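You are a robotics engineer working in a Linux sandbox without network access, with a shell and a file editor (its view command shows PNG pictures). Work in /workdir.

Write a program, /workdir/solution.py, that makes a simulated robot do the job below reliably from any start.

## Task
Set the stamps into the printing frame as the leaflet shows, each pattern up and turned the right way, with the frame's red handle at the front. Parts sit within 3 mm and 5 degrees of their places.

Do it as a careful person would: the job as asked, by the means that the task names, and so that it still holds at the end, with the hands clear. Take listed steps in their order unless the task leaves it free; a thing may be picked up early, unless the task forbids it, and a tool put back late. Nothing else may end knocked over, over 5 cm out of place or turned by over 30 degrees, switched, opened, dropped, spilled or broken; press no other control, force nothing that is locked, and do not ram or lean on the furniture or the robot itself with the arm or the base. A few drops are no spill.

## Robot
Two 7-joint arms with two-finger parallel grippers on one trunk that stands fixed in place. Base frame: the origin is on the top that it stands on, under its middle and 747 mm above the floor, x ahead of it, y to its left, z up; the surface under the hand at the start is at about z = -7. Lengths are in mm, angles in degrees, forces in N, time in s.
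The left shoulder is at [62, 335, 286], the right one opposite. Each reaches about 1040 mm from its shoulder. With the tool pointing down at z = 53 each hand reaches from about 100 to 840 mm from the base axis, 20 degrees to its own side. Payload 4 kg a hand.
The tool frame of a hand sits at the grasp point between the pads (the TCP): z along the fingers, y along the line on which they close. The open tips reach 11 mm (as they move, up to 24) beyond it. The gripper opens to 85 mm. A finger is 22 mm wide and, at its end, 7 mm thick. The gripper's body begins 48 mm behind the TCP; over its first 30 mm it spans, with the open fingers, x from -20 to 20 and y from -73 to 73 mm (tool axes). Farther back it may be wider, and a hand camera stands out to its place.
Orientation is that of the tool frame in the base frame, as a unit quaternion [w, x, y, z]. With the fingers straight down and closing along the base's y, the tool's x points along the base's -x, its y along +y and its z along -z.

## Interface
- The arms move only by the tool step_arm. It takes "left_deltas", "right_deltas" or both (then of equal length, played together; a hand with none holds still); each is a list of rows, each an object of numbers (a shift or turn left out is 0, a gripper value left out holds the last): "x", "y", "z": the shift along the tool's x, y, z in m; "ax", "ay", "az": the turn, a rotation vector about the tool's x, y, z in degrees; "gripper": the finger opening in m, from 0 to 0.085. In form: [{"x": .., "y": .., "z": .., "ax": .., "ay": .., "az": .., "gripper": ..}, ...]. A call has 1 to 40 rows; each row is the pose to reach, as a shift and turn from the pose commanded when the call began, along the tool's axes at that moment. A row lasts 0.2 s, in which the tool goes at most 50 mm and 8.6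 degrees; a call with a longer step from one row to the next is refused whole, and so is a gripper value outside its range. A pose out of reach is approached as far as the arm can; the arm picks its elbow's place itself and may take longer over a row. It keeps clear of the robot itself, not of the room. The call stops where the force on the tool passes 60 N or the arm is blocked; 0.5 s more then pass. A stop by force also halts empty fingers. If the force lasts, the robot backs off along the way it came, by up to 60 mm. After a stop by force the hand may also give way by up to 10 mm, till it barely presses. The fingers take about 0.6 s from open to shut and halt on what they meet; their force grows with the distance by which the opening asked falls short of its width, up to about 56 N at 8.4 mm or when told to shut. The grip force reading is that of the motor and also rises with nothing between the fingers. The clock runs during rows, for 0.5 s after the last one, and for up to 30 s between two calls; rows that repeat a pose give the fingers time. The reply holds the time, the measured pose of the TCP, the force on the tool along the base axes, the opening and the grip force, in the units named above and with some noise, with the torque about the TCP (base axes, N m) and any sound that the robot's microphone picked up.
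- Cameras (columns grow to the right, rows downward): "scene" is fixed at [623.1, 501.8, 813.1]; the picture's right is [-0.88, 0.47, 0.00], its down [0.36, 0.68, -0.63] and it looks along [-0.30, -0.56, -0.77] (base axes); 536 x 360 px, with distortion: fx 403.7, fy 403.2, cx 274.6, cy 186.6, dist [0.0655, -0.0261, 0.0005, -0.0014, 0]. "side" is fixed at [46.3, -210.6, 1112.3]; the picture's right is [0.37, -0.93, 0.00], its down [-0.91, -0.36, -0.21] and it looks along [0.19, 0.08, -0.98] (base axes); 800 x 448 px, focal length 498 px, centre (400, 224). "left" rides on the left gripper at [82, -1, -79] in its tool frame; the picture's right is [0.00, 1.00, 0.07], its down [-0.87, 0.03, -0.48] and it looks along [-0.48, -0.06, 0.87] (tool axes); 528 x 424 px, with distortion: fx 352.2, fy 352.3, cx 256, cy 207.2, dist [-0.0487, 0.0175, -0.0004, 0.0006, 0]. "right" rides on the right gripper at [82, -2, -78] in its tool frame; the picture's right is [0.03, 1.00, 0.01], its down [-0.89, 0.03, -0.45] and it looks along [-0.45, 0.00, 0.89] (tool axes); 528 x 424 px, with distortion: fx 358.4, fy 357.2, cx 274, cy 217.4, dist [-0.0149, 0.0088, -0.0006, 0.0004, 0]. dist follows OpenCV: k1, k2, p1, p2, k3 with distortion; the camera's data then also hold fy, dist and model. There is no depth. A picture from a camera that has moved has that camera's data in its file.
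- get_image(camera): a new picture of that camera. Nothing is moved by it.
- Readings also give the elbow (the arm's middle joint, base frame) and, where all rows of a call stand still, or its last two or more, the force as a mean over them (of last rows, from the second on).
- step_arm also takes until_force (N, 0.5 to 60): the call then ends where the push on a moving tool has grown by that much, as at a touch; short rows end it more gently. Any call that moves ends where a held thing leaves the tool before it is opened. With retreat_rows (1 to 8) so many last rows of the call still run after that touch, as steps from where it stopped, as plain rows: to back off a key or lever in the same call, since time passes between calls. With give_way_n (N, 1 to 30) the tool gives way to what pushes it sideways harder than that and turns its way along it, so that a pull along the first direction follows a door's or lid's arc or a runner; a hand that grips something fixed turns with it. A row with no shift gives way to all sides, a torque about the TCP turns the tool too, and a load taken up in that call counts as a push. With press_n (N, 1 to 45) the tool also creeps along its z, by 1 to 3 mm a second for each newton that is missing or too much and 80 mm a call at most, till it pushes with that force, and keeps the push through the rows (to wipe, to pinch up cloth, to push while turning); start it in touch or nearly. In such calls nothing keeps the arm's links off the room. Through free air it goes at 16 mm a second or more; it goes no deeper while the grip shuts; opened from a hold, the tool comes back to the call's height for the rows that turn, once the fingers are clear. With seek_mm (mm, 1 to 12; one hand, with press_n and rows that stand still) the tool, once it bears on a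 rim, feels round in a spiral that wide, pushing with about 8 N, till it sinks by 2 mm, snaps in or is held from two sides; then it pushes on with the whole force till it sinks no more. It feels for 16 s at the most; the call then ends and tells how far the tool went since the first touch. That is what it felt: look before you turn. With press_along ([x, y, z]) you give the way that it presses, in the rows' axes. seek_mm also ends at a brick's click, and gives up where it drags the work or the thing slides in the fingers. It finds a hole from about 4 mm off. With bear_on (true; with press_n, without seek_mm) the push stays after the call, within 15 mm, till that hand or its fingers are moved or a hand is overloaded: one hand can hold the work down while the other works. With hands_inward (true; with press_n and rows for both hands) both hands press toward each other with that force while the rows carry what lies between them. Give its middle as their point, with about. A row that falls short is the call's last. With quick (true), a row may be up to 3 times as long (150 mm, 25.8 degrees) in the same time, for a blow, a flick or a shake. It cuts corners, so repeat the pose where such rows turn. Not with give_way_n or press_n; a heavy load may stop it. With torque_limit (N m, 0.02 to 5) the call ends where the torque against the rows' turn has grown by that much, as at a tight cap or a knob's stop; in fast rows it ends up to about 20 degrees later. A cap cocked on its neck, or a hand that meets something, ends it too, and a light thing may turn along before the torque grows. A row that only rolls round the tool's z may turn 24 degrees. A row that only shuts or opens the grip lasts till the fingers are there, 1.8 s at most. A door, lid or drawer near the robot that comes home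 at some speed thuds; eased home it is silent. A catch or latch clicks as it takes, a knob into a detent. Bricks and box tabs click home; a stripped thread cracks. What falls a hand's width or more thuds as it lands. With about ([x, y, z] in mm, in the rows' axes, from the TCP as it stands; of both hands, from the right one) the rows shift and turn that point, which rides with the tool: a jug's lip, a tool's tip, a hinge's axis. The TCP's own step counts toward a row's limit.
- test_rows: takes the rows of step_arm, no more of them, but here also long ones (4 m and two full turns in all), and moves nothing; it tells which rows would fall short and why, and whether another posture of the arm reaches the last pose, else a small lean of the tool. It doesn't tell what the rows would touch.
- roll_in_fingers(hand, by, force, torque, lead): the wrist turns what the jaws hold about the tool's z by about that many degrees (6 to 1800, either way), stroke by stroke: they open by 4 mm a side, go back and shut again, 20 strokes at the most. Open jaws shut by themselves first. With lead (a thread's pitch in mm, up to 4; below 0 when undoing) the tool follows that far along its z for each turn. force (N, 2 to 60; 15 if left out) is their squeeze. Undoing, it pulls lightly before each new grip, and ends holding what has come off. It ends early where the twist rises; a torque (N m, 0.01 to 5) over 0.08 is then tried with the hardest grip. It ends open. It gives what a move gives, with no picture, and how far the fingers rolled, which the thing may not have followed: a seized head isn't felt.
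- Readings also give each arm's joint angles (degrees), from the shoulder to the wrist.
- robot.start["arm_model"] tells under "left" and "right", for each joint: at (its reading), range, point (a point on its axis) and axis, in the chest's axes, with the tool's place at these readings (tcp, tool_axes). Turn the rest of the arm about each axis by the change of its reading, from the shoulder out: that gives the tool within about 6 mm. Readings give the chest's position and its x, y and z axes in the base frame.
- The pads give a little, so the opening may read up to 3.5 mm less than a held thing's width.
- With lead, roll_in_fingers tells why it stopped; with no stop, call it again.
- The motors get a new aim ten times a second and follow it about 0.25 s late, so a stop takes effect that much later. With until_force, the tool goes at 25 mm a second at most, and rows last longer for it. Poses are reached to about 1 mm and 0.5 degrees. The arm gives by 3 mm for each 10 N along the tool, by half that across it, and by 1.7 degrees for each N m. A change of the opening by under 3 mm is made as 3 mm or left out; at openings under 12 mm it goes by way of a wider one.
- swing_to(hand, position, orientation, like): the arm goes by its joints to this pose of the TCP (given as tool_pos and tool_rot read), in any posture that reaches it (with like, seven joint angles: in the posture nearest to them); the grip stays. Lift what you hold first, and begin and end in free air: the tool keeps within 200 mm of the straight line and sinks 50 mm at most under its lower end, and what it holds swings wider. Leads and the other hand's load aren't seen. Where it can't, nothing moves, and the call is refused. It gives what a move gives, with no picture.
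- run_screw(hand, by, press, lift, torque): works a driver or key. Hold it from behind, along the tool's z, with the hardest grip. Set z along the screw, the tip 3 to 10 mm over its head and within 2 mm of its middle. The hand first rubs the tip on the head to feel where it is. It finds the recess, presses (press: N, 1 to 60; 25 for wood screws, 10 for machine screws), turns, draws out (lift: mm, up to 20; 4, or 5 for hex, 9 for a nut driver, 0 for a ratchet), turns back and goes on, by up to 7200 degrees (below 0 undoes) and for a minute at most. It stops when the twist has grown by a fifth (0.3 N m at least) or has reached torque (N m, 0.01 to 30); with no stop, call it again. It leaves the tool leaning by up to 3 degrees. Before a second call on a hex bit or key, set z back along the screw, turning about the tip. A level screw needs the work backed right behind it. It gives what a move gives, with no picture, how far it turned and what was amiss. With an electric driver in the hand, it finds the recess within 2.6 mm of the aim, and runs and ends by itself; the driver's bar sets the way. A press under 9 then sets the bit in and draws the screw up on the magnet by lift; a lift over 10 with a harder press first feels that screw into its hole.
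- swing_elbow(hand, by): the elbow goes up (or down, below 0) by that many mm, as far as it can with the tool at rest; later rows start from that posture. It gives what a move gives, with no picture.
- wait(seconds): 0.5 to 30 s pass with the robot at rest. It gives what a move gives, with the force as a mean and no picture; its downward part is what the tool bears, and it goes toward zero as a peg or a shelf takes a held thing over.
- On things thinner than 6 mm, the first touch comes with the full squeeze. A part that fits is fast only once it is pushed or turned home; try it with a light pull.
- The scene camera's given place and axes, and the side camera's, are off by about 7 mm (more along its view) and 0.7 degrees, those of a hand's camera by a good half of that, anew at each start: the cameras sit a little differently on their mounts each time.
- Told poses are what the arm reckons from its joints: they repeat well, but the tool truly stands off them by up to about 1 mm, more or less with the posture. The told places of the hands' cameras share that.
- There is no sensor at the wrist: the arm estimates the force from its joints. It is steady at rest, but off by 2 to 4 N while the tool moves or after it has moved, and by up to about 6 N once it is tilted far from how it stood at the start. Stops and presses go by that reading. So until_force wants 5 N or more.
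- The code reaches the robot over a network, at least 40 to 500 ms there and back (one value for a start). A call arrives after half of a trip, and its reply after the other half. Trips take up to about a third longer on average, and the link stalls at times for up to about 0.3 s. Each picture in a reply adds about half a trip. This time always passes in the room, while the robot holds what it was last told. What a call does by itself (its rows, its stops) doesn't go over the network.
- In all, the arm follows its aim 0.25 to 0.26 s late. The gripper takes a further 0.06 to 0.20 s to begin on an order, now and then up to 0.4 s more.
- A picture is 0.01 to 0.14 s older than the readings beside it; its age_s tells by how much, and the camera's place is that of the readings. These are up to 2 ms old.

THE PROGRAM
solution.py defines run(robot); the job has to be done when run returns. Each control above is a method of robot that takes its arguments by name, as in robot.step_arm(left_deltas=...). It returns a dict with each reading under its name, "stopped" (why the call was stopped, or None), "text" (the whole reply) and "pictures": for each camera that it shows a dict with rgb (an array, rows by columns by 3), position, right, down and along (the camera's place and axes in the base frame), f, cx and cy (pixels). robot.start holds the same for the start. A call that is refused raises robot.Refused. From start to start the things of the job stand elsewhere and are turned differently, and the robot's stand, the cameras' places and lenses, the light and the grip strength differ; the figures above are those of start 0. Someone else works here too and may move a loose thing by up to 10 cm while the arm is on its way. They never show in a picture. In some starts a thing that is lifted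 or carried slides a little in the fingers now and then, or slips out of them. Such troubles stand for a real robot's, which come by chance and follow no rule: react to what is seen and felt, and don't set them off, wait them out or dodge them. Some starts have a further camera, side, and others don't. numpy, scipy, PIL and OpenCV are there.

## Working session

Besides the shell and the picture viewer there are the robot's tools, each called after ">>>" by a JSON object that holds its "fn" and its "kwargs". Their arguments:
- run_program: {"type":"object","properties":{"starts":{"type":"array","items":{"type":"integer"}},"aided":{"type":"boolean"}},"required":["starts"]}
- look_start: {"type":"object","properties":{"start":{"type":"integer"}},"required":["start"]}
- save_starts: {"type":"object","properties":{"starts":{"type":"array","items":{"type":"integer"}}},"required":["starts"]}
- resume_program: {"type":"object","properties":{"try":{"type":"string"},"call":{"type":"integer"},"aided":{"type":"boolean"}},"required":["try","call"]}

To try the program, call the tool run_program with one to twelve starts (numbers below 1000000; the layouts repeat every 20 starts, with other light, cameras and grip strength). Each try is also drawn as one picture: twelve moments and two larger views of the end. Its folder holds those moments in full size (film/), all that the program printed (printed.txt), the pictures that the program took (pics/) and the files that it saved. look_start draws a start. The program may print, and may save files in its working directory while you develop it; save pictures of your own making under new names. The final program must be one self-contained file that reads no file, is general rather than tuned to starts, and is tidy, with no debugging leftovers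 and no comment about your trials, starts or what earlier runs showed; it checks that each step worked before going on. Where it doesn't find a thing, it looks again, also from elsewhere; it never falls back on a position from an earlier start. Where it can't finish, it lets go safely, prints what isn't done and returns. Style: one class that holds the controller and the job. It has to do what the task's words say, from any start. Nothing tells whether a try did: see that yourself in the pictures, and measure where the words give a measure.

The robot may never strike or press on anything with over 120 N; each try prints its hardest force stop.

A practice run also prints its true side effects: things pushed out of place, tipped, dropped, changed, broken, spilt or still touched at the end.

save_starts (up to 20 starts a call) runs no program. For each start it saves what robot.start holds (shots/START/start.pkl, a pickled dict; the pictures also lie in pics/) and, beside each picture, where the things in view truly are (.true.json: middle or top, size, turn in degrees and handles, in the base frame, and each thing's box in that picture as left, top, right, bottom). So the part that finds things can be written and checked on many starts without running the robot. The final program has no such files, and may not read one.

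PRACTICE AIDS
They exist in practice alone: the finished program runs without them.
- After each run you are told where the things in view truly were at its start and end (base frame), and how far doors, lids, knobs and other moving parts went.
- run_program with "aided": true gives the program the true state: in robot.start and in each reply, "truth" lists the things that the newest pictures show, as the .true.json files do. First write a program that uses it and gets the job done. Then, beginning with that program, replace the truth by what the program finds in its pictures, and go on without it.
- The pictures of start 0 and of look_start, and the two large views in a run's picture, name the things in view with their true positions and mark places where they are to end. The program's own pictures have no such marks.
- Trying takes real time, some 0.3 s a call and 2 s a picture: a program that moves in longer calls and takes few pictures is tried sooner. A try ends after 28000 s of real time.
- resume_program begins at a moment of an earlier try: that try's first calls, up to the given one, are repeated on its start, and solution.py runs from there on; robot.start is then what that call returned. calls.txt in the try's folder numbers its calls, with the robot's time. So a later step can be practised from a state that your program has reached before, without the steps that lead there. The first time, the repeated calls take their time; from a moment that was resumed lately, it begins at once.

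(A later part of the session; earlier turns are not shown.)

```bash
cd /workdir && cat src/b_vision.py
```

```text
# ---------------------------------------------------------------- pictures

def sample(image, pixels):
    pixels = np.asarray(pixels, np.float32)
    flat = pixels.reshape(-1, pixels.shape[-2] if pixels.ndim > 2 else 1, 2)
    values = cv2.remap(image, flat, None, cv2.INTER_LINEAR) if pixels.size else np.empty(0)
    return values.reshape(pixels.shape[:-1] + image.shape[2:])


def told_camera(picture):
    axes = np.array([picture["right"], picture["down"], picture["along"]]).T
    return make_pose(picture["position"], Rotation.from_matrix(axes).as_matrix())


def woodness(rgb):
    """Brightness wherever a picture is warmer in colour than the table, and 0 elsewhere."""
    warmth, grey = np.log((rgb[..., 0] + 8) / (rgb[..., 2] + 8)), rgb.mean(2)
    table = np.percentile(warmth[grey >= np.median(grey)], 25)
    return (rgb[..., 1] * np.clip((warmth - table - 0.08) / 0.22, 0, 1)).astype(np.float32)


def make_view(picture):
    """A picture with its camera; 'free' marks the pixels that the hand doesn't hide."""
    rgb = cv2.GaussianBlur(picture["rgb"].astype(np.float32), None, 0.6)
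    free = np.zeros(rgb.shape[:2], np.float32)
    free[3:-3, 3:-3] = 1
    return Record(rgb=rgb, grey=rgb.mean(2), red=np.log((rgb[..., 0] + 8) / (rgb[..., 1] + 8)), free=free,
                  wood=woodness(rgb), told=told_camera(picture), camera=told_camera(picture),
                  focal=np.array([picture["f"], picture.get("fy", picture["f"])]),
                  centre=np.array([picture["cx"], picture["cy"]]) - 0.5,
                  dist=np.array(picture.get("dist", np.zeros(5))))


def project(view, points, camera=None):
    local = transform(inverse(view.camera if camera is None else camera), points)
    depth = np.maximum(local[..., 2], 1.0)
    x, y = np.clip(local[..., 0] / depth, -9, 9), np.clip(local[..., 1] / depth, -9, 9)
    k1, k2, p1, p2, k3 = view.dist
    r2 = np.minimum(x * x + y * y, 2.0)
    gain = 1 + r2 * (k1 + r2 * (k2 + r2 * k3))
    bent = np.stack([x * gain + 2 * p1 * x * y + p2 * (r2 + 2 * x * x),
                     y * gain + 2 * p2 * x * y + p1 * (r2 + 2 * y * y)], -1)
    return bent * view.focal + view.centre


def in_sight(view, points):
    return sample(view.free, project(view, points)) > 0.99


def hiding(view, solids, rim=3):
    """The view with these solids (each given by its corners) masked out."""
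    free = view.free.copy()
    for points in solids:
        hull = cv2.convexHull(np.round(project(view, points)).astype(np.int32))
        cv2.fillConvexPoly(free, hull, 0)
        cv2.polylines(free, [hull], True, 0, 2 * rim)
    return amended(view, free=free)


def plan_view(view, z, cell):
    """The part of the level plane z that the view shows: its points, their pixels and which are in sight."""
    eye = view.camera[:3, 3]
    span = np.linspace(-1.6, 1.6, 65) * (eye[2] - z)
    rough = grid(eye[0] + span, eye[1] + span, z)
    rough = np.vstack([rough[in_sight(view, rough)], eye])
    low, high = rough.min(0) - 20, rough.max(0) + 20
    points = grid(np.arange(low[0], high[0], cell), np.arange(low[1], high[1], cell), z)
    pixels = project(view, points)
    return points, pixels, sample(view.free, pixels) > 0.99


def correlation(first, second):
    first, second = first - first.mean(), second - second.mean()
    return float((first * second).sum() / (np.linalg.norm(first) * np.linalg.norm(second) + 1e-6))


def peaks(score, least, spacing):
    rows, columns = np.nonzero((score > least) & (score == ndimage.maximum_filter(score, spacing)))
    return sorted(zip(rows, columns), key=lambda at: -score[at])


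# ---------------------------------------------------------------- fitting shapes to edges

def edge_profiles(view, model, pose, scale, reach):
    """The picture's contrast across each visible model edge, and how the edge moves with the pose."""
    points = transform(pose, model[:, :3] * scale)
    tangents = model[:, 3:6] @ pose[:3, :3].T
    facing = (np.cross(tangents, pose[:3, 2]) * (view.camera[:3, 3] - points)).sum(1)
    wanted = model[:, 6] * facing >= 0
    keep = wanted & in_sight(view, points)
    if keep.sum() < 20:
        return None
    model, points, tangents = model[keep], points[keep], tangents[keep]
    pixels = project(view, points)
    along = project(view, points + tangents) - pixels
    along /= np.linalg.norm(along, axis=1, keepdims=True) + 1e-9
    outward = along[:, ::-1] * [-1, 1]
    slide = np.stack([((project(view, points + axis) - pixels) * outward).sum(1) for axis in pose[:3, :3].T], 1)
    half = int(2 * reach * np.median(np.linalg.norm(slide, axis=1))) + 6
    offsets = np.arange(-half - 1, half + 2) / 2
    across = pixels[:, None] + offsets[:, None] * outward[:, None]
    colour = sum(sample(view.rgb, across + step * along[:, None]) for step in (-1.2, 0, 1.2)) / 3
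    change = colour[:, :-2] - colour[:, 2:]
    bright = model[:, 7:8]
    contrast = np.where(bright == 0, np.sqrt((change ** 2).mean(2)), np.maximum(bright * change.mean(2), 0))
    contrast *= sample(view.free, across[:, 1:-1]) > 0.5
    strength = contrast ** 2 / (contrast ** 2 + (1.5 + 0.06 * colour[:, 1:-1].mean(2)) ** 2)
    doubt = np.hypot(model[:, 8] * slide[:, 2], model[:, 9] * np.linalg.norm(slide, axis=1))
    return Record(model=model, contrast=contrast, strength=strength, half=half, doubt=doubt,
                  shown=keep.sum() / wanted.sum(),
                  slope=np.hstack([slide, np.radians(np.cross(model[:, :3] * scale, slide))]))


def nudged(pose, step):
    return pose @ make_pose(step[:3], turn(*step[3:6]))


def search_edges(view, model, pose, scale, steps, blur):
    """The pose, of those that these steps (shift and turn, one a row) lead to, whose edges show best."""
    size = np.abs(model[:, :2]).max() * scale
    reach = np.abs(steps[:, :3]).max() * 1.5 + np.radians(np.abs(steps[:, 3:]).max()) * size
    seen = edge_profiles(view, model[::max(1, len(model) // 700)], pose, scale, reach)
    if seen is None:
        return pose
    width = 2 * blur * np.median(np.linalg.norm(seen.slope[:, :3], axis=1))
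    strength = ndimage.gaussian_filter1d(seen.strength, width, axis=1)
    index = np.clip(np.round(2 * seen.slope @ steps.T).astype(int) + seen.half, 0, 2 * seen.half)
    return nudged(pose, steps[np.take_along_axis(strength, index, 1).sum(0).argmax()])


def lattice(spans, counts):
    """Steps for search_edges: 2 * count + 1 values within each of the six spans."""
    axes = [np.linspace(-span, span, 2 * count + 1) for span, count in zip(spans, counts)]
    return np.stack(np.meshgrid(*axes), -1).reshape(-1, 6)


def fit_edges(view, model, pose, scale, freedom, reaches=(2.0, 1.0)):
    """Refines a pose; freedom is how far each of its three shifts and three turns may be off."""
    prior = np.diag(1 / np.maximum([*freedom, 0.2], 1e-4) ** 2)
    total = np.zeros(7)
    for reach in reaches:
        seen = edge_profiles(view, model, pose, scale, reach)
        if seen is None:
            return Record(pose=pose, quality=0.0, lead=0, shown=0.0, points=np.empty((0, 3)))
        before, at, after = seen.contrast[:, :-2], seen.contrast[:, 1:-1], seen.contrast[:, 2:]
        ridge = (at > before) & (at >= after)
        fraction = np.where(ridge, (after - before) / np.maximum(2 * (2 * at - before - after), 1e-6), 0)
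        places = (np.arange(1, 2 * seen.half) - seen.half + fraction) / 2
        merit = ridge * seen.strength[:, 1:-1] * np.sqrt(at / (at.max(1, keepdims=True) + 1e-6))
        slope = np.hstack([seen.slope, seen.model[:, 7:8]])  # the last unknown: how far white bleeds into black
        step = np.zeros(7)
        for spread in np.geomspace(seen.half / 4, 0.45, 8):
            variance = spread ** 2 + seen.doubt ** 2
            miss = places - (slope @ step)[:, None]
            pull = merit * np.exp(-miss ** 2 / (2 * variance[:, None]))
            aim = (pull * places).sum(1) / (pull.sum(1) + 1e-9)
            weighted = slope.T * (pull.sum(1) / (pull.sum(1) + 0.15) / (4 * variance))
            step = np.linalg.solve(weighted @ slope + prior, weighted @ aim - prior @ total)
        pose = nudged(pose, step)
        total[:6] += step[:6]
    near = np.abs(places - (slope @ step)[:, None]) < 0.9 + seen.doubt[:, None]
    found = (merit * near).max(1) > 0.25
    return Record(pose=pose, quality=found.mean(), lead=found.sum() - (~found).sum(), shown=seen.shown,
                  points=seen.model[found, :3])


def best_in_line(view, model, fit, scale, freedom, pitch):
    """What repeats along its length fits nearly as well one pitch farther along; only its ends tell."""
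    rivals = [fit_edges(view, model, fit.pose @ make_pose((step * scale, 0, 0)), scale, freedom)
              for step in (-pitch, pitch)]
    return max([fit] + rivals, key=lambda rival: rival.lead + 12 * (rival is fit))


# ---------------------------------------------------------------- finding things

def likeness(view, kind, pose, scale):
    """How well (up to 1) the view shows this piece's white pattern on black at this pose."""
    x, y = half_size(kind) - 2.5
    face = grid(np.linspace(-x, x, int(1.5 * x)), np.linspace(-y, y, int(1.5 * y)), RELIEF_TOP - 0.5)
    points = transform(pose, face * scale)
    seen = in_sight(view, points)
    if seen.mean() < 0.3 or (view.camera[:3, 3] - points[0, 0]) @ pose[:3, 2] < 0:
        return 0.0
    grey, white = sample(view.grey, project(view, points))[seen], pattern(kind, face)[seen]
    if np.average(grey, weights=white ** 2 + 1e-9) < 1.3 * np.average(grey, weights=(1 - white) ** 2):
        return 0.0
    return correlation(np.sqrt(grey), white)


def fit_piece(view, kind, pose, scale, freedom=(4, 4, 0.5, 0, 0, 6), sunk=False):
    """Refines a piece's pose; the lower edges of one that is sunk in a pocket don't show."""
    model = EDGES[kind][EDGES[kind][:, 2] > POCKET_DEPTH * sunk]
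    piece = fit_edges(view, model, pose, scale, freedom, (3.0, 1.0))
    if kind == "strip":
        piece = best_in_line(view, model, piece, scale, freedom, DASH_PITCH)
    piece.kind, piece.fallen, piece.likeness = kind, False, likeness(view, kind, piece.pose, scale)
    piece.good, piece.score = piece.likeness > 0.72 and piece.quality > 0.62, piece.likeness + piece.quality
    return piece


def stamp_guesses(points, grey, seen, cell):
    """Kind, place and heading wherever the plan view resembles a stamp's pattern."""
    span = np.arange(-11, 12) * cell
    patch = grid(span, span)
    disc = (np.linalg.norm(patch, axis=2) < 16.3).astype(np.float32)
    mean, square = (cv2.filter2D(image, -1, disc / disc.sum()) for image in (grey, grey * grey))
    spread = np.sqrt((np.maximum(square - mean ** 2, 0) + (0.03 * mean) ** 2 + 1e-3) * disc.sum())
    options = [(kind, yaw) for kind in STAMPS for yaw in range(0, SYMMETRY[kind], 10)]
    best, choice = np.zeros_like(grey), np.zeros(grey.shape, int)
    for number, (kind, yaw) in enumerate(options):
        template = pattern(kind, patch @ turn(z=yaw))
        template = (template - np.average(template, weights=disc)) * disc
        score = cv2.filter2D(grey, -1, template / np.linalg.norm(template))
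        choice[score > best] = number
        best = np.maximum(best, score)
    best *= (cv2.filter2D(seen.astype(np.float32), -1, disc / disc.sum()) > 0.9) / spread
    return [(options[choice[at]][0], points[at], options[choice[at]][1]) for at in peaks(best, 0.6, 11)[:60]]


def strip_guesses(view, points, grey, seen, cell, scale):
    """Kind, place and heading wherever white dashes line up so that only one place of a strip explains them."""
    ground = cv2.morphologyEx(grey, cv2.MORPH_OPEN, cv2.getStructuringElement(cv2.MORPH_ELLIPSE, (9, 9)))
    top = cv2.dilate(grey, np.ones((5, 5), np.uint8))
    labels, _ = ndimage.label(seen & (grey > 1.2 * ground) & (grey > (ground + top) / 2))
    dashes = []
    for number, box in enumerate(ndimage.find_objects(labels), 1):
        blob = points[box][labels[box] == number]
        if 45 < len(blob) * cell ** 2 < 160:
            spread, axes = np.linalg.eigh(np.cov(blob.T / scale))
            if 3.6 < np.sqrt(spread[2]) < 5.8 and spread[1] < 6.5:
                dashes.append((blob.mean(0), axes[:, 2]))
    if not dashes:
        return []
    middles, axes = map(np.array, zip(*dashes))
    between = (middles[:, None] - middles) / scale
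    length = np.linalg.norm(between, axis=2)
    linked = (np.abs(length - DASH_PITCH) < 3.5) & (np.abs((between * axes).sum(2)) > 0.95 * length)
    count, chains = connected_components(linked & linked.T)
    guesses = []
    for chain in (middles[chains == number] for number in range(count)):
        if not 3 <= len(chain) <= DASHES:
            continue
        axis = np.linalg.svd(chain - chain.mean(0))[2][0]
        pitch, missing = axis * DASH_PITCH * scale, DASHES - len(chain)
        beyond = chain.mean(0) + np.outer([-1, 1], pitch) * (len(chain) / 2 + 0.85)
        ends = in_sight(view, beyond)
        if not missing or ends.sum() == 1:
            guesses.append(("strip", chain.mean(0) + pitch * missing / 2 * (1 if ends[0] else -1), heading(axis)))
    return guesses


def piece_guesses(view, floor, scale):
    """Kind and rough pose of what looks like a piece that lies pattern up at about this height."""
    cell, rise = 1.5, (RELIEF_TOP - 0.5) * scale
    points, pixels, seen = plan_view(view, floor + rise, cell * scale)
    blur = 0.4 * cell * view.focal[0] / (view.camera[2, 3] - floor)
    grey = np.sqrt(sample(cv2.GaussianBlur(view.grey, None, blur), pixels))
    return [(kind, make_pose(place - rise * UP, turn(z=yaw))) for kind, place, yaw
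            in strip_guesses(view, points, grey, seen, cell, scale) + stamp_guesses(points, grey, seen, cell)]


def find_pieces(view, floor, scale, freedom=(4, 4, 0.5, 0, 0, 6)):
    """The pieces that lie flat and pattern up at this height."""
    pieces = []
    for kind, pose in piece_guesses(view, floor, scale):
        if all(apart(pose, other.pose) > 22 * scale for other in pieces):
            piece = fit_piece(view, kind, pose, scale, freedom)
            if piece.good:
                pieces.append(piece)
    return pieces


def fit_tilted(view, kind, pose, scale):
    """Refines the pose of a piece that needn't lie flat, by its pattern."""
    freedom = (8, 8, 8, 12, 12, 8)
    return fit_piece(view, kind, fit_piece(view, kind, pose, scale, freedom, sunk=True).pose, scale, freedom, sunk=True)


def fit_fallen(view, kind, pose, scale):
    """Refines the pose of a piece whose pattern needn't show, by its wooden block."""
    for reach in (5.0, 3.0, 1.5):
        eye = transform(inverse(pose), view.camera[:3, 3]) / scale
        shown = [face for face in block_faces(kind) if transform(inverse(face.pose), eye)[2] > np.linalg.norm(eye) / 8]
        model = np.vstack([face_edges(face) for face in shown])
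        piece = fit_edges(view, model, pose, scale, (8, 8, 8, 1 if kind == "strip" else 8, 8, 8), (reach,))
        pose = piece.pose

    def levels(image, points):
        points = transform(pose, points * scale)
        return np.percentile(np.r_[0, sample(image, project(view, points))[in_sight(view, points)]], [6, 50, 90])

    top = max(shown, key=lambda face: pose[2] @ face.pose[:, 2])
    area = grid(*(np.arange(2 - half, half - 2, 2) for half in top.half[:2]))
    low, _, high = levels(view.wood, transform(top.pose, area))
    piece.kind, piece.fallen, piece.likeness = kind, True, low / (high + 5)
    seam = face_edges(top)[face_edges(top)[:, 7] > 0, :3]
    plate, wood = (levels(view.grey, seam + rise * UP)[1] for rise in (1.5, -2.5))
    paleness = plate / (wood + 1) if len(seam) else 0.3
    piece.good = piece.likeness > 0.65 and piece.quality > 0.86 and paleness < 0.5
    tilt = np.arccos(min(1, pose[2] @ top.pose[:, 2]))
    piece.score = piece.good + piece.quality + piece.lead / 500 - 0.3 * paleness - 0.15 * tilt
    if kind == "strip":
        dashes = grid(np.arange(-90, 90, 2), [0], RELIEF_TOP - 0.5)
        grey = sample(view.grey, project(view, transform(pose, (dashes + 2 * top.pose[:3, 2]) * scale)))
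        piece.score += 0.2 * correlation(grey, pattern(kind, dashes))
    return piece


def fit_askew(view, kind, pose, scale, fallen=False):
    """Fits a piece that shows where this pose has it, but which may be tilted and nearer or farther."""
    pivot = transform(pose, (WOOD_TOP / 2 if fallen else RELIEF_TOP) * scale * UP)
    rolls, fits = [0] if fallen and kind == "strip" else [-23, 0, 23], []
    for roll, pitch in itertools.product(rolls, (-7, 0, 7) if kind == "strip" else (-23, 0, 23)):
        tilt = make_pose(pivot, turn(*roll * pose[:3, 0] + pitch * np.cross(UP, pose[:3, 0])))
        fits.append((fit_fallen if fallen else fit_tilted)(view, kind, tilt @ shifted(pose, -pivot), scale))
    return max(fits, key=lambda fit: fit.score)


def fallen_guesses(view, kind, floor, scale):
    """Rough poses of a piece on its side or its face, wherever the plan view has a patch of pale wood that size."""
    cell, guesses = 2.0, []
    for face in block_faces(kind)[1:2 if kind == "strip" else 3]:
        points, pixels, seen = plan_view(view, floor + 2 * face.half[2] * scale, cell * scale)
        wood = cv2.morphologyEx(sample(view.wood, pixels) * seen, cv2.MORPH_OPEN, np.ones((3, 3)))
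        span = np.arange(-face.half[0] // cell - 8, face.half[0] // cell + 10) * cell
        yaws, scores = np.arange(0, 180, 200 / face.half[0]), []
        for yaw in yaws:
            out = (np.abs(grid(span, span) @ turn(z=yaw)) - face.half)[..., :2].max(2)
            inside, ring = out < -1, (out > 1) & (out < 7)
            scores.append(cv2.filter2D(wood, -1, inside / inside.sum() - 0.7 * ring / ring.sum()))
        best, choice = np.max(scores, 0), np.argmax(scores, 0)
        under = inverse(make_pose(face.pose[:3, 3] * scale, face.pose[:3, :3]))
        guesses += [make_pose(points[at], turn(z=yaws[choice[at]] + flip)) @ under
                    for at in peaks(best, max(15, best.max() / 2), 15)[:5] for flip in (0, 180)]
    return guesses


def handle_redness(view, pose, scale):
    """How much redder than the wood the handle's place is; None where it's out of sight."""
    handle = transform(pose, grid(np.linspace(-26, 26, 9), -FRAME_HALF[1] - np.array([4, 7, 10]), -4) * scale)
    wood = transform(pose, grid(np.linspace(-100, 100, 21), [-115, -83, -28, 28, 83, 115]) * scale)
    handle, wood = (sample(view.red, project(view, at))[in_sight(view, at)] for at in (handle, wood))
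    return np.percentile(handle, 75) - np.median(wood) if len(handle) > 8 and len(wood) > 8 else None


def frame_guesses(view, top, scale):
    """Poses at which the plan view has a brown patch of the frame's size on a paler ground."""
    cell = 6.0
    points, pixels, seen = plan_view(view, top, cell)
    seen = seen.astype(np.float32)
    red = sample(cv2.GaussianBlur(view.red - 0.25 * np.log(view.grey + 8), None, 2), pixels) * seen
    span = np.arange(-34, 35) * cell / scale
    best, choice = np.zeros_like(red), np.zeros_like(red)
    for yaw in range(0, 90, 5):
        out = np.abs(grid(span, span) @ turn(z=yaw)).max(2) - np.mean(FRAME_HALF)
        parts = []
        for zone in (out < 0, (out > -30) & (out < 0), (out > 8) & (out < 30)):
            kernel = zone.astype(np.float32) / zone.sum()
            share = cv2.filter2D(seen, -1, kernel, borderType=cv2.BORDER_CONSTANT)
            parts.append((cv2.filter2D(red, -1, kernel, borderType=cv2.BORDER_CONSTANT) / (share + 1e-4), share))
        (whole, _), (rim, rim_share), (ground, ground_share) = parts
        score = ((whole + rim) / 2 - ground) * (np.minimum(rim_share, ground_share) > 0.45)
        choice[score > best] = yaw
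        best = np.maximum(best, score)
    return [make_pose(points[at], turn(z=choice[at] + quarter)) for at in peaks(best, 0.08, 15)[:3]
            for quarter in (0, 90)]


def align_frame(view, model, pose, scale, size_doubt):
    """A frame's pose near this rough one at which its edges show best."""
    sight = pose[:3, :3].T @ (view.camera[:3, 3] - pose[:3, 3])
    for spans, counts, blur in (((21, 21, size_doubt, 0, 0, 6), (7, 7, 4, 0, 0, 3), 2.0),
                                ((4, 4, size_doubt / 4, 0, 0, 2), (4, 4, 3, 0, 0, 3), 0.8)):
        steps = lattice(spans, counts)
        steps[:, :3] = steps[:, :3] * [1, 1, 0] + steps[:, 2:3] * sight
        pose = search_edges(view, model, pose, scale, steps, blur)
    return pose


def find_frame(view, top, scale):
    """The empty frame's fit, or None. Its distance from the camera is as uncertain as the scale."""
    freedom = (5, 5, 8, 0.7, 0.7, 2)
    fits = [fit_edges(view, FRAME_EDGES, align_frame(view, FRAME_EDGES, pose, scale, 0.12), scale, freedom)
            for pose in frame_guesses(view, top, scale)]
    for fit in sorted(fits, key=lambda fit: -fit.quality):
        if fit.quality < 0.68 or fit.shown < 0.4:
            continue
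        ways = [fit.pose, fit.pose @ make_pose(rotation=turn(z=180))]
        redness = [handle_redness(view, way, scale) or 0 for way in ways]
        if max(redness) > 0.25:
            return fit_edges(view, FRAME_EDGES, ways[np.argmax(redness)], scale, freedom, (1.0,))
    return None


def calibrate(sightings, scale, table, table_doubt):
    """Hand camera corrections, table height and scale that best explain all sightings together.

    A sighting holds a view, the number of the thing seen, its rough pose, points of it and their pixels.
    """
    views = list({id(seen.view): seen.view for seen in sightings}.values())
    numbers = {id(view): number for number, view in enumerate(views)}
    things = {seen.thing: [*seen.pose[:2, 3], heading(seen.pose[:, 0])] for seen in sightings}
    start = np.concatenate([[table, scale], np.zeros(6 * (2 + len(views))), *things.values()])
    doubt = np.concatenate([[table_doubt, 0.1], np.tile([4, 4, 4, 0.45, 0.45, 0.45], 2),
                            np.tile([0.35, 0.35, 0.35, 0.04, 0.04, 0.04], len(views)),
                            np.tile([50, 50, 5], len(things))])

    def unpack(change):
        values = start + change * doubt
        end = 2 + 6 * (2 + len(views))
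        steps = [nudged(np.eye(4), step) for step in values[2:end].reshape(-1, 6)]
        places = {thing: make_pose((x, y, values[0]), turn(z=yaw))
                  for thing, (x, y, yaw) in zip(things, values[end:].reshape(-1, 3))}
        return Record(table=values[0], scale=values[1], mounts=dict(zip(HANDS, steps)), sway=steps[2:], places=places)

    def misses(change):
        guess = unpack(change)
        cameras = [view.told @ guess.mounts[view.hand] @ sway for view, sway in zip(views, guess.sway)]
        errors = np.concatenate([
            (project(seen.view, transform(guess.places[seen.thing], seen.points * guess.scale),
                     cameras[numbers[id(seen.view)]]) - seen.pixels).ravel() / 0.3 for seen in sightings])
        return np.concatenate([errors / (1 + (errors / 3) ** 2) ** 0.3, change])

    result = optimize.least_squares(misses, np.zeros(len(start)), max_nfev=40, ftol=1e-4)
    found = unpack(result.x)
    found.error = 0.3 * np.percentile(np.abs(result.fun[:-len(start)]), 85)
    return found


def sighting(view, fit, scale, thing):
    """What calibrate needs of a fit: some points of the thing, with z from the table up, and their pixels."""
    if hasattr(fit, "kind"):
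        points, lift = np.array([[*fit.points[:, :2].mean(0) * (fit.kind == "strip"), RELIEF_TOP - 1]]), 0
    else:
        points, lift = fit.points[::len(fit.points) // 16], FRAME_HEIGHT
    return Record(view=view, thing=thing, pose=fit.pose, points=points + lift * UP,
                  pixels=project(view, transform(fit.pose, points * scale)))


# ---------------------------------------------------------------- the leaflet

def dark_quadrangles(view):
    """Corner pixels, anticlockwise as seen, of the large dark four-sided patches."""
    for level in np.linspace(*np.percentile(view.grey[view.free > 0], [8, 92]), 9)[1:-1]:
        dark = cv2.morphologyEx((view.free * (view.grey < level)).astype(np.uint8), cv2.MORPH_OPEN, np.ones((3, 3)))
        for contour in cv2.findContours(dark, cv2.RETR_LIST, cv2.CHAIN_APPROX_NONE)[0]:
            area = cv2.contourArea(contour)
            if area > 4000:
                outline = cv2.approxPolyDP(contour, 0.12 * np.sqrt(area), True)
                if len(outline) == 4 and cv2.isContourConvex(outline):
                    yield outline[:, 0].astype(np.float32)


def read_panel(view, quadrangle):
    """Reads a quadrangle as the filled frame seen from above, if it is one with its handle at the first side."""
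    warp = cv2.getPerspectiveTransform(rectangle(*FRAME_HALF).astype(np.float32), quadrangle)
    grey = np.sqrt(view.grey)

    def pixels(points):
        return cv2.perspectiveTransform(np.ascontiguousarray(points[..., :2]), warp)

    def match(kind, yaw, place, play=4):
        x, y = half_size(kind).astype(int) - 3
        area = grid(np.arange(-x - play, x + play + 1), np.arange(-y - play, y + play + 1))
        template = pattern(kind, area[play:-play, play:-play] @ turn(z=yaw))
        picture = sample(grey, pixels(area + [*place, 0]))
        return cv2.matchTemplate(picture, cv2.GaussianBlur(template, None, 1), cv2.TM_CCOEFF_NORMED).max(), kind, yaw

    handle, wood = (np.median(sample(view.red, pixels(grid(np.linspace(-25, 25, 11), [y - 2, y, y + 2]))))
                    for y in (-FRAME_HALF[1] - 6, -FRAME_HALF[1] + 6))
    if handle < wood + 0.1 or min(match("strip", 0, place)[0] for place in SLOTS) < 0.55:
        return None
    ranked = [sorted(match(kind, yaw, place) for kind in STAMPS for yaw in range(0, SYMMETRY[kind], 90))
              for place in CELLS]
    if any(cell[-1][0] < max(0.62, cell[-2][0] + 0.1) for cell in ranked):
        return None
    return Record(design=[cell[-1][1:] for cell in ranked] + [("strip", 0)] * len(SLOTS), quadrangle=quadrangle,
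                  score=np.mean([cell[-1][0] for cell in ranked]))


def read_leaflet(view):
    """The kind and turn for each pocket, and the pose that the panel would have if drawn at full size."""
    panels = [read_panel(view, np.roll(quadrangle, start, axis=0))
              for quadrangle in dark_quadrangles(view) for start in range(4)]
    panel = max(filter(None, panels), key=lambda panel: panel.score, default=None)
    if panel:
        lens = np.array([[view.focal[0], 0, view.centre[0]], [0, view.focal[1], view.centre[1]], [0, 0, 1]])
        outline = np.c_[rectangle(*FRAME_HALF), np.zeros(4)]
        _, rotation, place = cv2.solvePnP(outline, panel.quadrangle, lens, view.dist, flags=cv2.SOLVEPNP_SQPNP)
        pose = view.camera @ make_pose(place.ravel(), turn(*np.degrees(rotation.ravel())))
        model = [edges(shape @ turn(z=yaw)[:2, :2].T + place, 0, 4, bright=1)
                 for (kind, yaw), place in zip(panel.design, POCKETS) for shape in relief(kind)]
        panel.pose = fit_edges(view, np.vstack(model + [edges(outline[:, :2], 0, 4)]), pose, 1,
                               (30, 30, 30, 10, 10, 5), (3, 2, 1)).pose
    return panel
```

```bash
cd /workdir && cat src/a_geom.py src/c_room.py; cat build.sh; cat dev/trace.py
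```

```text
"""Sets the stamps and border strips into the printing frame as the leaflet shows.

Lengths are in mm and angles in degrees. Poses are 4 x 4 matrices in the base frame.
The shapes below are proportions: their true size is measured in the pictures.
"""
import contextlib
import functools
import itertools
from collections import Counter
from types import SimpleNamespace as Record

import cv2
import numpy as np
from scipy import ndimage, optimize
from scipy.sparse.csgraph import connected_components
from scipy.spatial.transform import Rotation

HANDS = ("left", "right")
OTHER_HAND = {"left": "right", "right": "left"}
HAND_SIGN = {"left": -1, "right": 1}
UP = np.array([0.0, 0.0, 1.0])
TOOL_DOWN = np.diag([1.0, -1.0, -1.0])
WIDE_OPEN, HAND_LENGTH, WRIST_REACH, ROLL_LIMIT = 85.0, 310.0, (248.0, 728.0), 165.0

# A piece (stamp or strip) has its origin in the middle of its underside.
WOOD_TOP, PLATE_TOP, RELIEF_TOP, BEVEL = 20.6, 23.35, 25.7, 0.5
STAMP_HALF, STRIP_HALF = (18.0, 18.0), (98.0, 8.0)
DASH_PITCH, DASHES = 24.3, 8
SYMMETRY = {"chevron": 360, "bar": 180, "cross": 90, "dot": 90, "diamond": 90, "strip": 180}
STAMPS = [kind for kind in SYMMETRY if kind != "strip"]

# The frame has its origin in the middle of its top face and its handle toward -y.
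FRAME_HALF, FRAME_HEIGHT, POCKET_DEPTH = (111.1, 121.1), 24.0, 8.0
CELL_HALF, SLOT_HALF = (18.55, 18.55), (98.9, 8.55)
HANDLE_HALF, HANDLE_OUT = 34.0, 12.0
COLUMN_PITCH, ROW_PITCH = 40.2, 55.2
CELLS = [(COLUMN_PITCH * column, ROW_PITCH * row) for row in (1, 0, -1) for column in range(-2, 3)]
SLOTS = [(0.0, 100.4), (0.0, -100.4)]
POCKETS = CELLS + SLOTS
POCKET_NAMES = [f"{row} row, stamp {number}" for row in ("back", "middle", "front") for number in range(1, 6)]
POCKET_NAMES += ["back strip", "front strip"]
STEPS = [range(0, 5), range(5, 10), range(10, 15), range(15, 17)]

# The leaflet has its origin under the middle of its lower edge and leans back toward +y, where the wall is.
SHEET_HALF, SHEET_LENGTH, SHEET_SLOPE, WALL_BEHIND = 210.0, 305.0, 60.0, 175.0
PANEL_PLACE = (126.0, 73.0)

# Heights: of the finger tips over a held piece's underside, and of that over the table while it is carried.
TIP_HEIGHT, CARRY_HEIGHT = 10.0, 57.0

# The leading corner's way into a pocket: shift toward the two walls, height over the rim, share of each tilt.
CORNER_FIRST = [(-0.8, -3, 17, 1, 1), (-1.5, -3, 8, 1, 1), (-2.3, -3, 2, 1, 1), (-2.3, -3, 2, 1, 1),
                (-2.3, -3, -3, 1, 1), (-2.3, -3, -3, 1, 1), (0, -3, -3, 1, 1), (2, -2.5, -3, 1, 1),
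                (2, -2.5, -3, 0.7, 1), (2, -2.5, -3, 0.3, 1), (1.6, -2, -3, 0, 1), (1.3, 0, -3, 0, 1),
                (1.3, 2, -3, 0, 1), (1.3, 2, -3, 0, 0.7), (1.3, 2, -3, 0, 0.35), (1, 1.6, -3.5, 0, 0),
                (0.6, 0.8, -4.5, 0, 0)]


def amended(record, **changes):
    return Record(**{**vars(record), **changes})


# ---------------------------------------------------------------- geometry

def turn(x=0.0, y=0.0, z=0.0):
    return Rotation.from_rotvec([x, y, z], degrees=True).as_matrix()


def turn_of(rotation):
    return Rotation.from_matrix(rotation[..., :3, :3]).as_rotvec(degrees=True)


def make_pose(place=(0, 0, 0), rotation=np.eye(3)):
    pose = np.eye(4)
    pose[:3, :3], pose[:3, 3] = rotation, place
    return pose


def inverse(pose):
    return make_pose(-pose[:3, :3].T @ pose[:3, 3], pose[:3, :3].T)


def shifted(pose, shift):
    return make_pose(shift) @ pose


def transform(pose, points):
    return np.asarray(points, float) @ pose[:3, :3].T + pose[:3, 3]


def heading(vector):
    return np.degrees(np.arctan2(vector[1], vector[0]))


def wrap(angle, period=360):
    return (angle + period / 2) % period - period / 2


def apart(first, second):
    """Level distance between two poses."""
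    return np.linalg.norm(first[:2, 3] - second[:2, 3])


def grid(xs, ys, z=0.0):
    x, y = np.meshgrid(xs, ys)
    return np.stack([x, y, np.full_like(x, z, dtype=float)], -1)


def corners(low, high):
    return np.array(list(itertools.product(*zip(low, high))), float)


def rectangle(half_x, half_y, x=0.0, y=0.0):
    return np.array([[-1, -1], [1, -1], [1, 1], [-1, 1]]) * [half_x, half_y] + [x, y]


# ---------------------------------------------------------------- shapes

def half_size(kind):
    return np.array(STRIP_HALF if kind == "strip" else STAMP_HALF)


def piece_box(kind):
    x, y = half_size(kind)
    return np.array([[-x, -y, 0.0], [x, y, RELIEF_TOP]])


def relief(kind):
    """Outlines of the white pattern, anticlockwise; a hole runs clockwise."""
    arrow = np.array([[0.8, 0], [-10.8, 13.7], [-13.8, 11.3], [-4.5, 0], [-13.8, -11.3], [-10.8, -13.7]])
    rhombus = np.array([[1.0, 0], [0, 1], [-1, 0], [0, -1]])
    arm = np.array([[3.6, -3.6], [14.1, -3.6], [14.1, 3.6]])
    return {
        "chevron": [arrow, arrow + [13.1, 0]],
        "bar": [rectangle(13.5, 2.4, 0, y) for y in (-10, 0, 10)],
        "cross": [np.vstack([arm @ turn(z=90 * i)[:2, :2].T for i in range(4)])],
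        "dot": [rectangle(4.2, 4.2, x, y) for x in (-8, 8) for y in (-8, 8)],
        "diamond": [15.3 * rhombus, 9.7 * rhombus[::-1]],
        "strip": [rectangle(7.7, 2.6, DASH_PITCH * (i - (DASHES - 1) / 2)) for i in range(DASHES)],
    }[kind]


def pattern(kind, points):
    """Whiteness (0 to 1) of a piece's face at these points of it, slightly blurred."""
    middle, zoom = np.array([440, 120]), 4
    canvas = np.zeros(2 * middle[::-1], np.uint8)
    cv2.fillPoly(canvas, [np.round(outline * zoom + middle).astype(np.int32) for outline in relief(kind)], 1)
    canvas = cv2.GaussianBlur(canvas.astype(np.float32), None, 0.8 * zoom)
    return sample(canvas, points[..., :2] * zoom + middle)


def edges(outline, z, step, side=0, bright=0, wall=0.0, slack=0.0):
    """Points along an outline, one a row: place (3), tangent (3), side, bright, wall, slack.

    side: 1 if the edge shows only where the wall under it faces the camera, -1 if only where it doesn't.
    bright: 1 if the inside is the brighter, -1 if the darker. wall, slack: doubt in its height and place.
    """
    rows = []
    for start, end in zip(outline, np.roll(outline, -1, axis=0)):
        length = np.linalg.norm(end - start)
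        along = (end - start) / length
        count = max(1, round((length - 2) / step))
        for distance in 1 + (np.arange(count) + 0.5) / count * (length - 2):
            rows.append([*(start + along * distance), z, *along, 0, side, bright, wall, slack])
    return np.array(rows)


def relief_edges(kind, z, step, yaw=0, place=(0, 0), slack=0.0):
    outlines = [outline @ turn(z=yaw)[:2, :2].T + place for outline in relief(kind)]
    return np.vstack([edges(outline, z, step, side, 1, wall, slack)
                      for outline in outlines for side, wall in ((-1, 0), (1, 1.5))])


def piece_edges(kind):
    plate = rectangle(*(half_size(kind) - BEVEL))
    return np.vstack([edges(plate, PLATE_TOP, 3, side=-1, bright=-1), edges(plate, WOOD_TOP, 3, side=1, bright=-1),
                      edges(rectangle(*half_size(kind)), 1.2, 3, side=1, slack=0.2),
                      relief_edges(kind, RELIEF_TOP, 2.5)])


def faces(low, high):
    """A box's faces, the top first: each with its pose, z outward, and the box's half size in those axes."""
    middle, half = np.add(low, high) / 2, np.subtract(high, low) / 2
    return [Record(pose=make_pose(middle + half * rotation[:, 2], rotation), half=np.abs(half @ rotation))
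            for rotation in (turn(), turn(x=90), turn(x=180), turn(x=-90), turn(y=90), turn(y=-90))]


def block_faces(kind):
    x, y = half_size(kind) - BEVEL
    return faces((-x, -y, BEVEL), (x, y, WOOD_TOP))


def face_edges(face):
    """The edges round a face of a piece's wooden block, which is brighter than the plate on it."""
    rows = edges(rectangle(*face.half[:2]), 0, 2.5, slack=0.3)
    rows[:, :3], rows[:, 3:6] = transform(face.pose, rows[:, :3]), rows[:, 3:6] @ face.pose[:3, :3].T
    rows[:, 7] = (rows[:, 2] > WOOD_TOP - 0.1) * (face.pose[2, 2] < 0.5)
    return rows


def frame_edges():
    parts = [edges(rectangle(*FRAME_HALF), 0, 4, side=-1),
             edges(rectangle(*FRAME_HALF), -FRAME_HEIGHT, 4, side=1, slack=0.3)]
    for x, y in SLOTS:
        parts.append(edges(rectangle(*SLOT_HALF, x, y)[::-1], 0, 4))
    for x, y in CELLS:
        pocket = rectangle(*CELL_HALF, x, y)[::-1]
        floor = edges(pocket, -POCKET_DEPTH, 4, side=1, slack=0.4)
        under_brass = (floor[:, 3] == 0) & (np.abs(floor[:, 0]) < STRIP_HALF[0])
        parts += [edges(pocket, 0, 4), floor[under_brass]]
    return np.vstack(parts)


EDGES = {kind: piece_edges(kind) for kind in SYMMETRY}
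FRAME_EDGES = frame_edges()


def tip_reach(gap):
    """How far the finger tips reach beyond the TCP at this opening."""
    return np.sqrt(57.15 ** 2 - (gap / 2 - 5.4) ** 2) - 32.8


def hand_boxes(gap):
    """Boxes (low corner, high corner) in the tool frame round the hand; the fingers come first."""
    tip, pad = tip_reach(gap), gap / 2
    boxes = []
    for low, high in (((-11, pad, tip - 5.5), (11, pad + 7.2, tip)),
                      ((-11, pad, tip - 40), (11, pad + 14.3, tip - 5.5)),
                      ((-17, pad, tip - 62), (17, pad + 33, tip - 40)),
                      ((-19, 0, -78), (19, max(60, pad + 31), -48))):
        boxes += [(low, high), ((low[0], -high[1], low[2]), (high[0], -low[1], high[2]))]
    return boxes + [((-38, -44, -135), (38, 44, -70)), ((-68, -25, -130), (-38, 25, -75)),
                    ((38, -24, -130), (110, 24, -70)), ((-42, -42, -350), (42, 42, -135)),
                    ((42, -48, -195), (90, 48, -135))]


# ---------------------------------------------------------------- room to move

def tool_poses(values):
    """Tool poses from their place (3), lean (2) and the heading of the camera's side."""
    values = np.atleast_2d(values).astype(float)
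    poses = np.tile(np.eye(4), (len(values), 1, 1))
    lean = Rotation.from_rotvec(values[:, 3:] * [1, 1, 0], degrees=True)
    poses[:, :3, :3] = (lean * Rotation.from_rotvec(values[:, 3:] * UP, degrees=True)).as_matrix() @ TOOL_DOWN
    poses[:, :3, 3] = values[:, :3]
    return poses


def tool_values(pose):
    axis = np.cross(-UP, pose[:3, 2])
    lean = axis / (np.linalg.norm(axis) + 1e-9) * np.degrees(np.arctan2(np.linalg.norm(axis), -pose[2, 2]))
    return np.array([*pose[:3, 3], *lean[:2], heading(turn(*lean).T @ pose[:3, 0])])


def path_through(points, step):
    """Tool poses, a row's length apart, along these tool values; the first is left out."""
    values = []
    for start, end in zip(points, points[1:]):
        rows = max(np.linalg.norm((end - start)[:3]) / step, np.linalg.norm((end - start)[3:]) / 7)
        values.append(np.linspace(start, end, int(rows) + 2)[1:])
    return tool_poses(np.vstack(values))


def line(first, last, step):
    """Tool poses along the straight way from one pose to another."""
    start, end = tool_values(first), tool_values(last)
    end[5] = start[5] + wrap(end[5] - start[5])
    return path_through([start, end], step)


def detours(start, end):
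    """Ways from one set of tool values to another, the short ones first."""
    yield [start, end]
    sides = (0, -60, 60, -140, 140)
    for offset in sorted(itertools.product(sides, sides, (0, 50, 130, 260)), key=np.linalg.norm)[1:]:
        offset = np.array([*offset, 0, 0, 0])
        yield [start, (start + end) / 2 + offset, end]
        yield [start, start + offset, end + offset, end]
        middle = (start + end)[:3] / 2 + offset[:3]
        yield [start, np.r_[middle, start[3:]], np.r_[middle, end[3:]], end]


def skin(low, high, spacing):
    """Points on a box's faces."""
    axes = [np.linspace(a, b, int((b - a) / spacing) + 2) for a, b in zip(low, high)]
    points = np.stack(np.meshgrid(*axes), -1).reshape(-1, 3)
    return points[((points == low) | (points == high)).any(1)]


def hand_skin(gap):
    spacings = itertools.chain((4, 4, 4, 4, 12, 12), itertools.repeat(22))
    return np.vstack([skin(*box, spacing) for box, spacing in zip(hand_boxes(gap), spacings)])


def solid(pose, low, high, rounding=0.0):
    """An obstacle: all that is within rounding of a box."""
    low, high = np.array(low, float), np.array(high, float)
    return Record(into=inverse(pose @ make_pose((low + high) / 2)), half=(high - low) / 2, rounding=rounding,
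                  bounds=np.sort(transform(pose, corners(low, high)), axis=0)[[0, -1]])


def rod(start, end, radius):
    axes = np.linalg.svd([np.subtract(end, start)])[2].T
    half = np.array([np.linalg.norm(np.subtract(end, start)) / 2, 0, 0])
    return solid(make_pose(np.add(start, end) / 2, axes), -half, half, radius)


MAST = [rod((0, 0, 0), (0, 0, 40), 57), rod((0, 0, 100), (-120, 0, 700), 22),
        solid(np.eye(4), (-110, -27, 80), (78, 27, 105), 2)]


def clearances(poses, points, solids, horizon=40.0):
    """How near these points, carried through the poses, come to each solid; at most horizon."""
    poses = np.reshape(poses, (-1, 4, 4))
    cloud = points @ poses[:, :3, :3].transpose(0, 2, 1) + poses[:, None, :3, 3]
    low, high = cloud.min(1), cloud.max(1)
    nearest = np.full(len(solids), horizon)
    for number, body in enumerate(solids):
        reach = horizon + body.rounding
        near = cloud[((high > body.bounds[0] - reach) & (low < body.bounds[1] + reach)).all(1)].reshape(-1, 3)
        out = np.abs(transform(body.into, near[near[:, 2] < body.bounds[1, 2] + reach])) - body.half
        if len(out):
            distances = np.linalg.norm(np.maximum(out, 0), axis=1) + np.minimum(out.max(1), 0)
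            nearest[number] = min(horizon, distances.min() - body.rounding)
    return nearest


@functools.cache
def grips(kind, scale, top=0):
    """The ways to grip a piece that lies with this face up.

    Each has the tool's pose on the piece, the width gripped, a cost, and the piece's most upright pose on the
    table that leaning the tool can bring about.
    """
    sides, pitch = ((0, 180), 20) if kind == "strip" else ((0, 90, 180, 270), 6)
    places = [(step * pitch, 0) for step in range(-2, 3)] + [(0, 5)]
    box, found = piece_box(kind) * scale, []
    face = faces(*box)[top]
    depth = min(RELIEF_TOP * scale - TIP_HEIGHT, 2 * face.half[2] - 4)
    for side, lean, (along, higher) in itertools.product(sides, (0, 12, -12, 24, -24, 35, -35, 45), places):
        facing = turn(z=side)
        width = 2 * np.abs(facing[:, 1]) @ face.half
        rotation = facing @ turn(y=-lean) @ TOOL_DOWN
        tips = facing @ [along + 0.1 * lean, 0, 10 * np.sin(np.radians(abs(lean))) + higher - depth]
        leans = [lean] if kind == "strip" else [lean, -35, 45]
        rest = max((turn(*facing[:, 1] * (lean - other)) @ face.pose[:3, :3].T for other in leans),
                   key=lambda turned: round(turned[2, 2], 2))
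        outline = corners(*box) @ rest.T
        tilt = np.degrees(np.arccos(round(rest[2, 2], 4)))
        cost = max(lean, -2 * lean) + 70 * abs(along) / face.half[0] + 14 * higher + 3 * tilt
        found.append(Record(grip=face.pose @ make_pose(tips - tip_reach(width) * rotation[:, 2], rotation), width=width,
                            cost=cost, rest=make_pose(-np.r_[outline.mean(0)[:2], outline[:, 2].min()], rest)))
    return found


#!/bin/sh
cd /workdir
if [ "$1" = final ]; then cat src/*.py > solution.py; else cat src/*.py dev/trace.py $1 > solution.py; fi
python -c "import ast;ast.parse(open('/workdir/solution.py').read())" && wc -l solution.py


# ================= development tracing (not part of the final program)
import time as _time, pickle as _pickle, traceback as _tb
np.set_printoptions(precision=2, suppress=True, linewidth=200)
def log(*a):
    with open('log.txt', 'a') as f: f.write(' '.join(str(x) for x in a) + '\n')
def _p(pose): return '(%.1f %.1f %.1f | %.1f t%.0f)' % (*pose[:3, 3], heading(pose[:, 0]), np.degrees(np.arccos(min(1, abs(pose[2, 2])))))
def _d(m): return '[%s]' % ' '.join('%.1f' % v for v in np.r_[m[:3, 3], turn_of(m)])
class _Count:
    def __init__(s, r): s._r, s.n = r, 0
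    def __getattr__(s, k):
        v = getattr(s._r, k)
        if k in ('start', 'Refused'): return v
        def call(**a):
            s.n += 1; return v(**a)
        return call
class Traced(Typesetter):
    n = 0
    def play(self, hand, poses, gap=None, **o):
        r = super().play(hand, poses, gap, **o); R = self.readings; t = self.tool(hand)
        e = t @ inverse(poses[-1]); e[:3, 3] = t[:3, 3] - poses[-1][:3, 3]
        log('   play #%d t=%.0f' % (self.robot.n, R['t']), hand[0], len(poses), _p(poses[-1]), 'e', _d(e), 'F', R[hand + '_contact_force'], 'gap', R[hand + '_finger_gap'], 'j7', R[hand + '_joint angles'][6], o or '', R['stopped'] or '', [l for l in R['text'].split('\n') if 'sound' in l.lower() or 'heard' in l.lower()] or '')
        return r
    def rehearse(self, hand, poses, gap=None):
        r = super().rehearse(hand, poses, gap)
        if 'fall short' in r: log('   UNREACH', hand, len(poses), _p(poses[-1]), r[:170])
        return r
    def follow_route(self, hand, goal, gap=None, onward=()):
        t = _time.time(); r = super().follow_route(hand, goal, gap, onward)
        if not r: log('  NOROUTE', hand, _p(goal), '%.1fs' % (_time.time() - t))
        return r
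    def raise_elbow(self, hand):
        R = self.readings; a = self.tool(hand); super().raise_elbow(hand); Q = self.readings
        if R is not Q: log('   elbow t=%.0f' % Q['t'], np.round(R[hand + '_elbow']), np.round(Q[hand + '_elbow']), 'j7', Q[hand + '_joint angles'][6], Q['stopped'] or '')
    def state(self):
        return {k: v for k, v in vars(self).items() if k not in ('robot', 'readings')} | {'calls': self.robot.n, 'readings': {k: v for k, v in self.readings.items() if k != 'pictures'}}
    def look(self, camera):
        reply = self.robot.get_image(camera=camera); pic = reply['pictures'][camera]; self.n += 1
        with open('v%03d.pkl' % self.n, 'wb') as f:
            _pickle.dump(dict(camera=camera, pic={**pic, 'rgb': cv2.imencode('.png', pic['rgb'])[1]}, state=self.state(), truth=reply.get('truth')), f)
        log('  look', self.n, camera, '#%d' % self.robot.n)
        return self.view_of(camera, pic)
    def measure(self):
        r = super().measure(); log('MEASURE' if r else 'MEASUREBAD', self.hands, '%.2f %.4f' % (self.table, self.scale), _p(self.frame), [_d(m) for m in self.mounts.values()]); return r
    def feel_frame(self, hand):
        r = super().feel_frame(hand); log('felt', r); return r
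    def study_leaflet(self):
        super().study_leaflet(); log('leaflet', _p(self.leaflet), 'in frame', _p(inverse(self.frame) @ self.leaflet), ' '.join('%s%d' % (k[:2], y) for k, y in self.design))
    def search(self, *a, **k):
        log('search' if k.get('thorough') is False else 'SEARCH', dict(self.missing())); r = super().search(*a, **k); log('searched', dict(self.missing()), len(self.loose)); return r
    def plan(self, pockets):
        t = _time.time(); p = super().plan(pockets)
        log(' plan', *((p.piece.kind, _p(p.piece.pose), p.hand, 'pocket', p.pocket, 'cost %.0f' % p.cost, 'spare %.0f' % (p.opening - p.width), _p(p.grip)) if p else [None]), '%.1fs' % (_time.time() - t)); return p
    def fit_frame(self, view, *a, **k):
        f = super().fit_frame(view, *a, **k)
        log(*(('  frame q %.2f n %d' % (f.quality, len(f.points)), _d(inverse(self.frame) @ f.pose)) if f else ['  NOFRAME'])); return f
    def check_grip(self, view):
        g = self.held.grip; r = super().check_grip(view)
        f = fit_piece(view, self.held.kind, view.tool @ inverse(self.held.grip), self.scale, (.01,) * 6); m = g @ inverse(self.held.grip)
        log(('  grip' if np.linalg.norm(m[:3, 3]) < 3 and np.linalg.norm(turn_of(m)) < 3 else '  SLID') if r else '  GRIPBAD', 'q %.2f l %.2f' % (f.quality, f.likeness), _d(m)); return r
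    def still_held(self, hand):
        h = self.holds(hand) and self.held; r = super().still_held(hand)
        if h and not r: log('DROPPED', h.kind, _p(self.tool(hand)))
        return r
    def pick(self, plan):
        r = super().pick(plan); log('pick' if r else 'PICKFAIL', plan.piece.kind); return r
    def way_in(self, *a):
        log('WAYIN'); return super().way_in(*a)
    def insert(self, hand, pocket):
        r = super().insert(hand, pocket); log('insert' if r else 'INSERTFAIL', pocket, 'held', bool(self.held)); return r
    def set_aside(self, hand, *a):
        log('ASIDE'); return super().set_aside(hand, *a)
    def note_strays(self, view):
        k = list(self.loose); t = _time.time(); super().note_strays(view)
        for p in self.loose:
            if all(p is not q for q in k): log('STRAY', p.kind, _p(p.pose), 'up %.2f q %.2f l %.2f' % (p.pose[2, 2], p.quality, p.likeness), '%.1fs' % (_time.time() - t))
    def note_fallen(self, view):
        k = list(self.loose); t = _time.time(); super().note_fallen(view)
        for p in self.loose:
            if all(p is not q for q in k): log('FALLEN', p.kind, _p(p.pose), 'up %.2f q %.2f l %.2f' % (p.pose[2, 2], p.quality, p.likeness), '%.1fs' % (_time.time() - t))
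    def look_again(self, hand, piece):
        r = super().look_again(hand, piece)
        if all(apart(p.pose, piece.pose) > 20 for p in r): log('NOTTHERE', piece.kind, piece.fallen)
        return r
    def hand_over(self, giver):
        super().hand_over(giver); log('HANDOVER' if self.holds(OTHER_HAND[giver]) else 'HANDOVERBAD')
    def note_seats(self, view, pockets):
        super().note_seats(view, pockets)
        for pocket in pockets:
            seat = self.seat_in(self.frame, pocket); f = fit_piece(view, self.design[pocket][0], seat, self.scale, (3, 3, 1.5, 0, 0, 3), sunk=True)
            log(('seat' if len(pockets) == 1 else 'final') if pocket in self.seated else 'SEATBAD' if len(pockets) == 1 else 'empty', pocket, 'q %.2f l %.2f' % (f.quality, f.likeness), _d(inverse(seat) @ f.pose))
_calibrate = calibrate
def calibrate(*a):
    r = _calibrate(*a); log('  calib error %.2f' % r.error); return r
def run(robot):
    t = _time.time(); job = Traced(_Count(robot))
    try: job.run()
    except Exception: print(_tb.format_exc()); log(_tb.format_exc())
    words = Counter(l.split()[0] for l in open('log.txt') if l.split() and l.split()[0].isupper())
    print('seated', len(job.seated), 'real %.0f' % (_time.time() - t), 'pics', job.n, ' '.join('%s:%d' % w for w in words.items()))
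```

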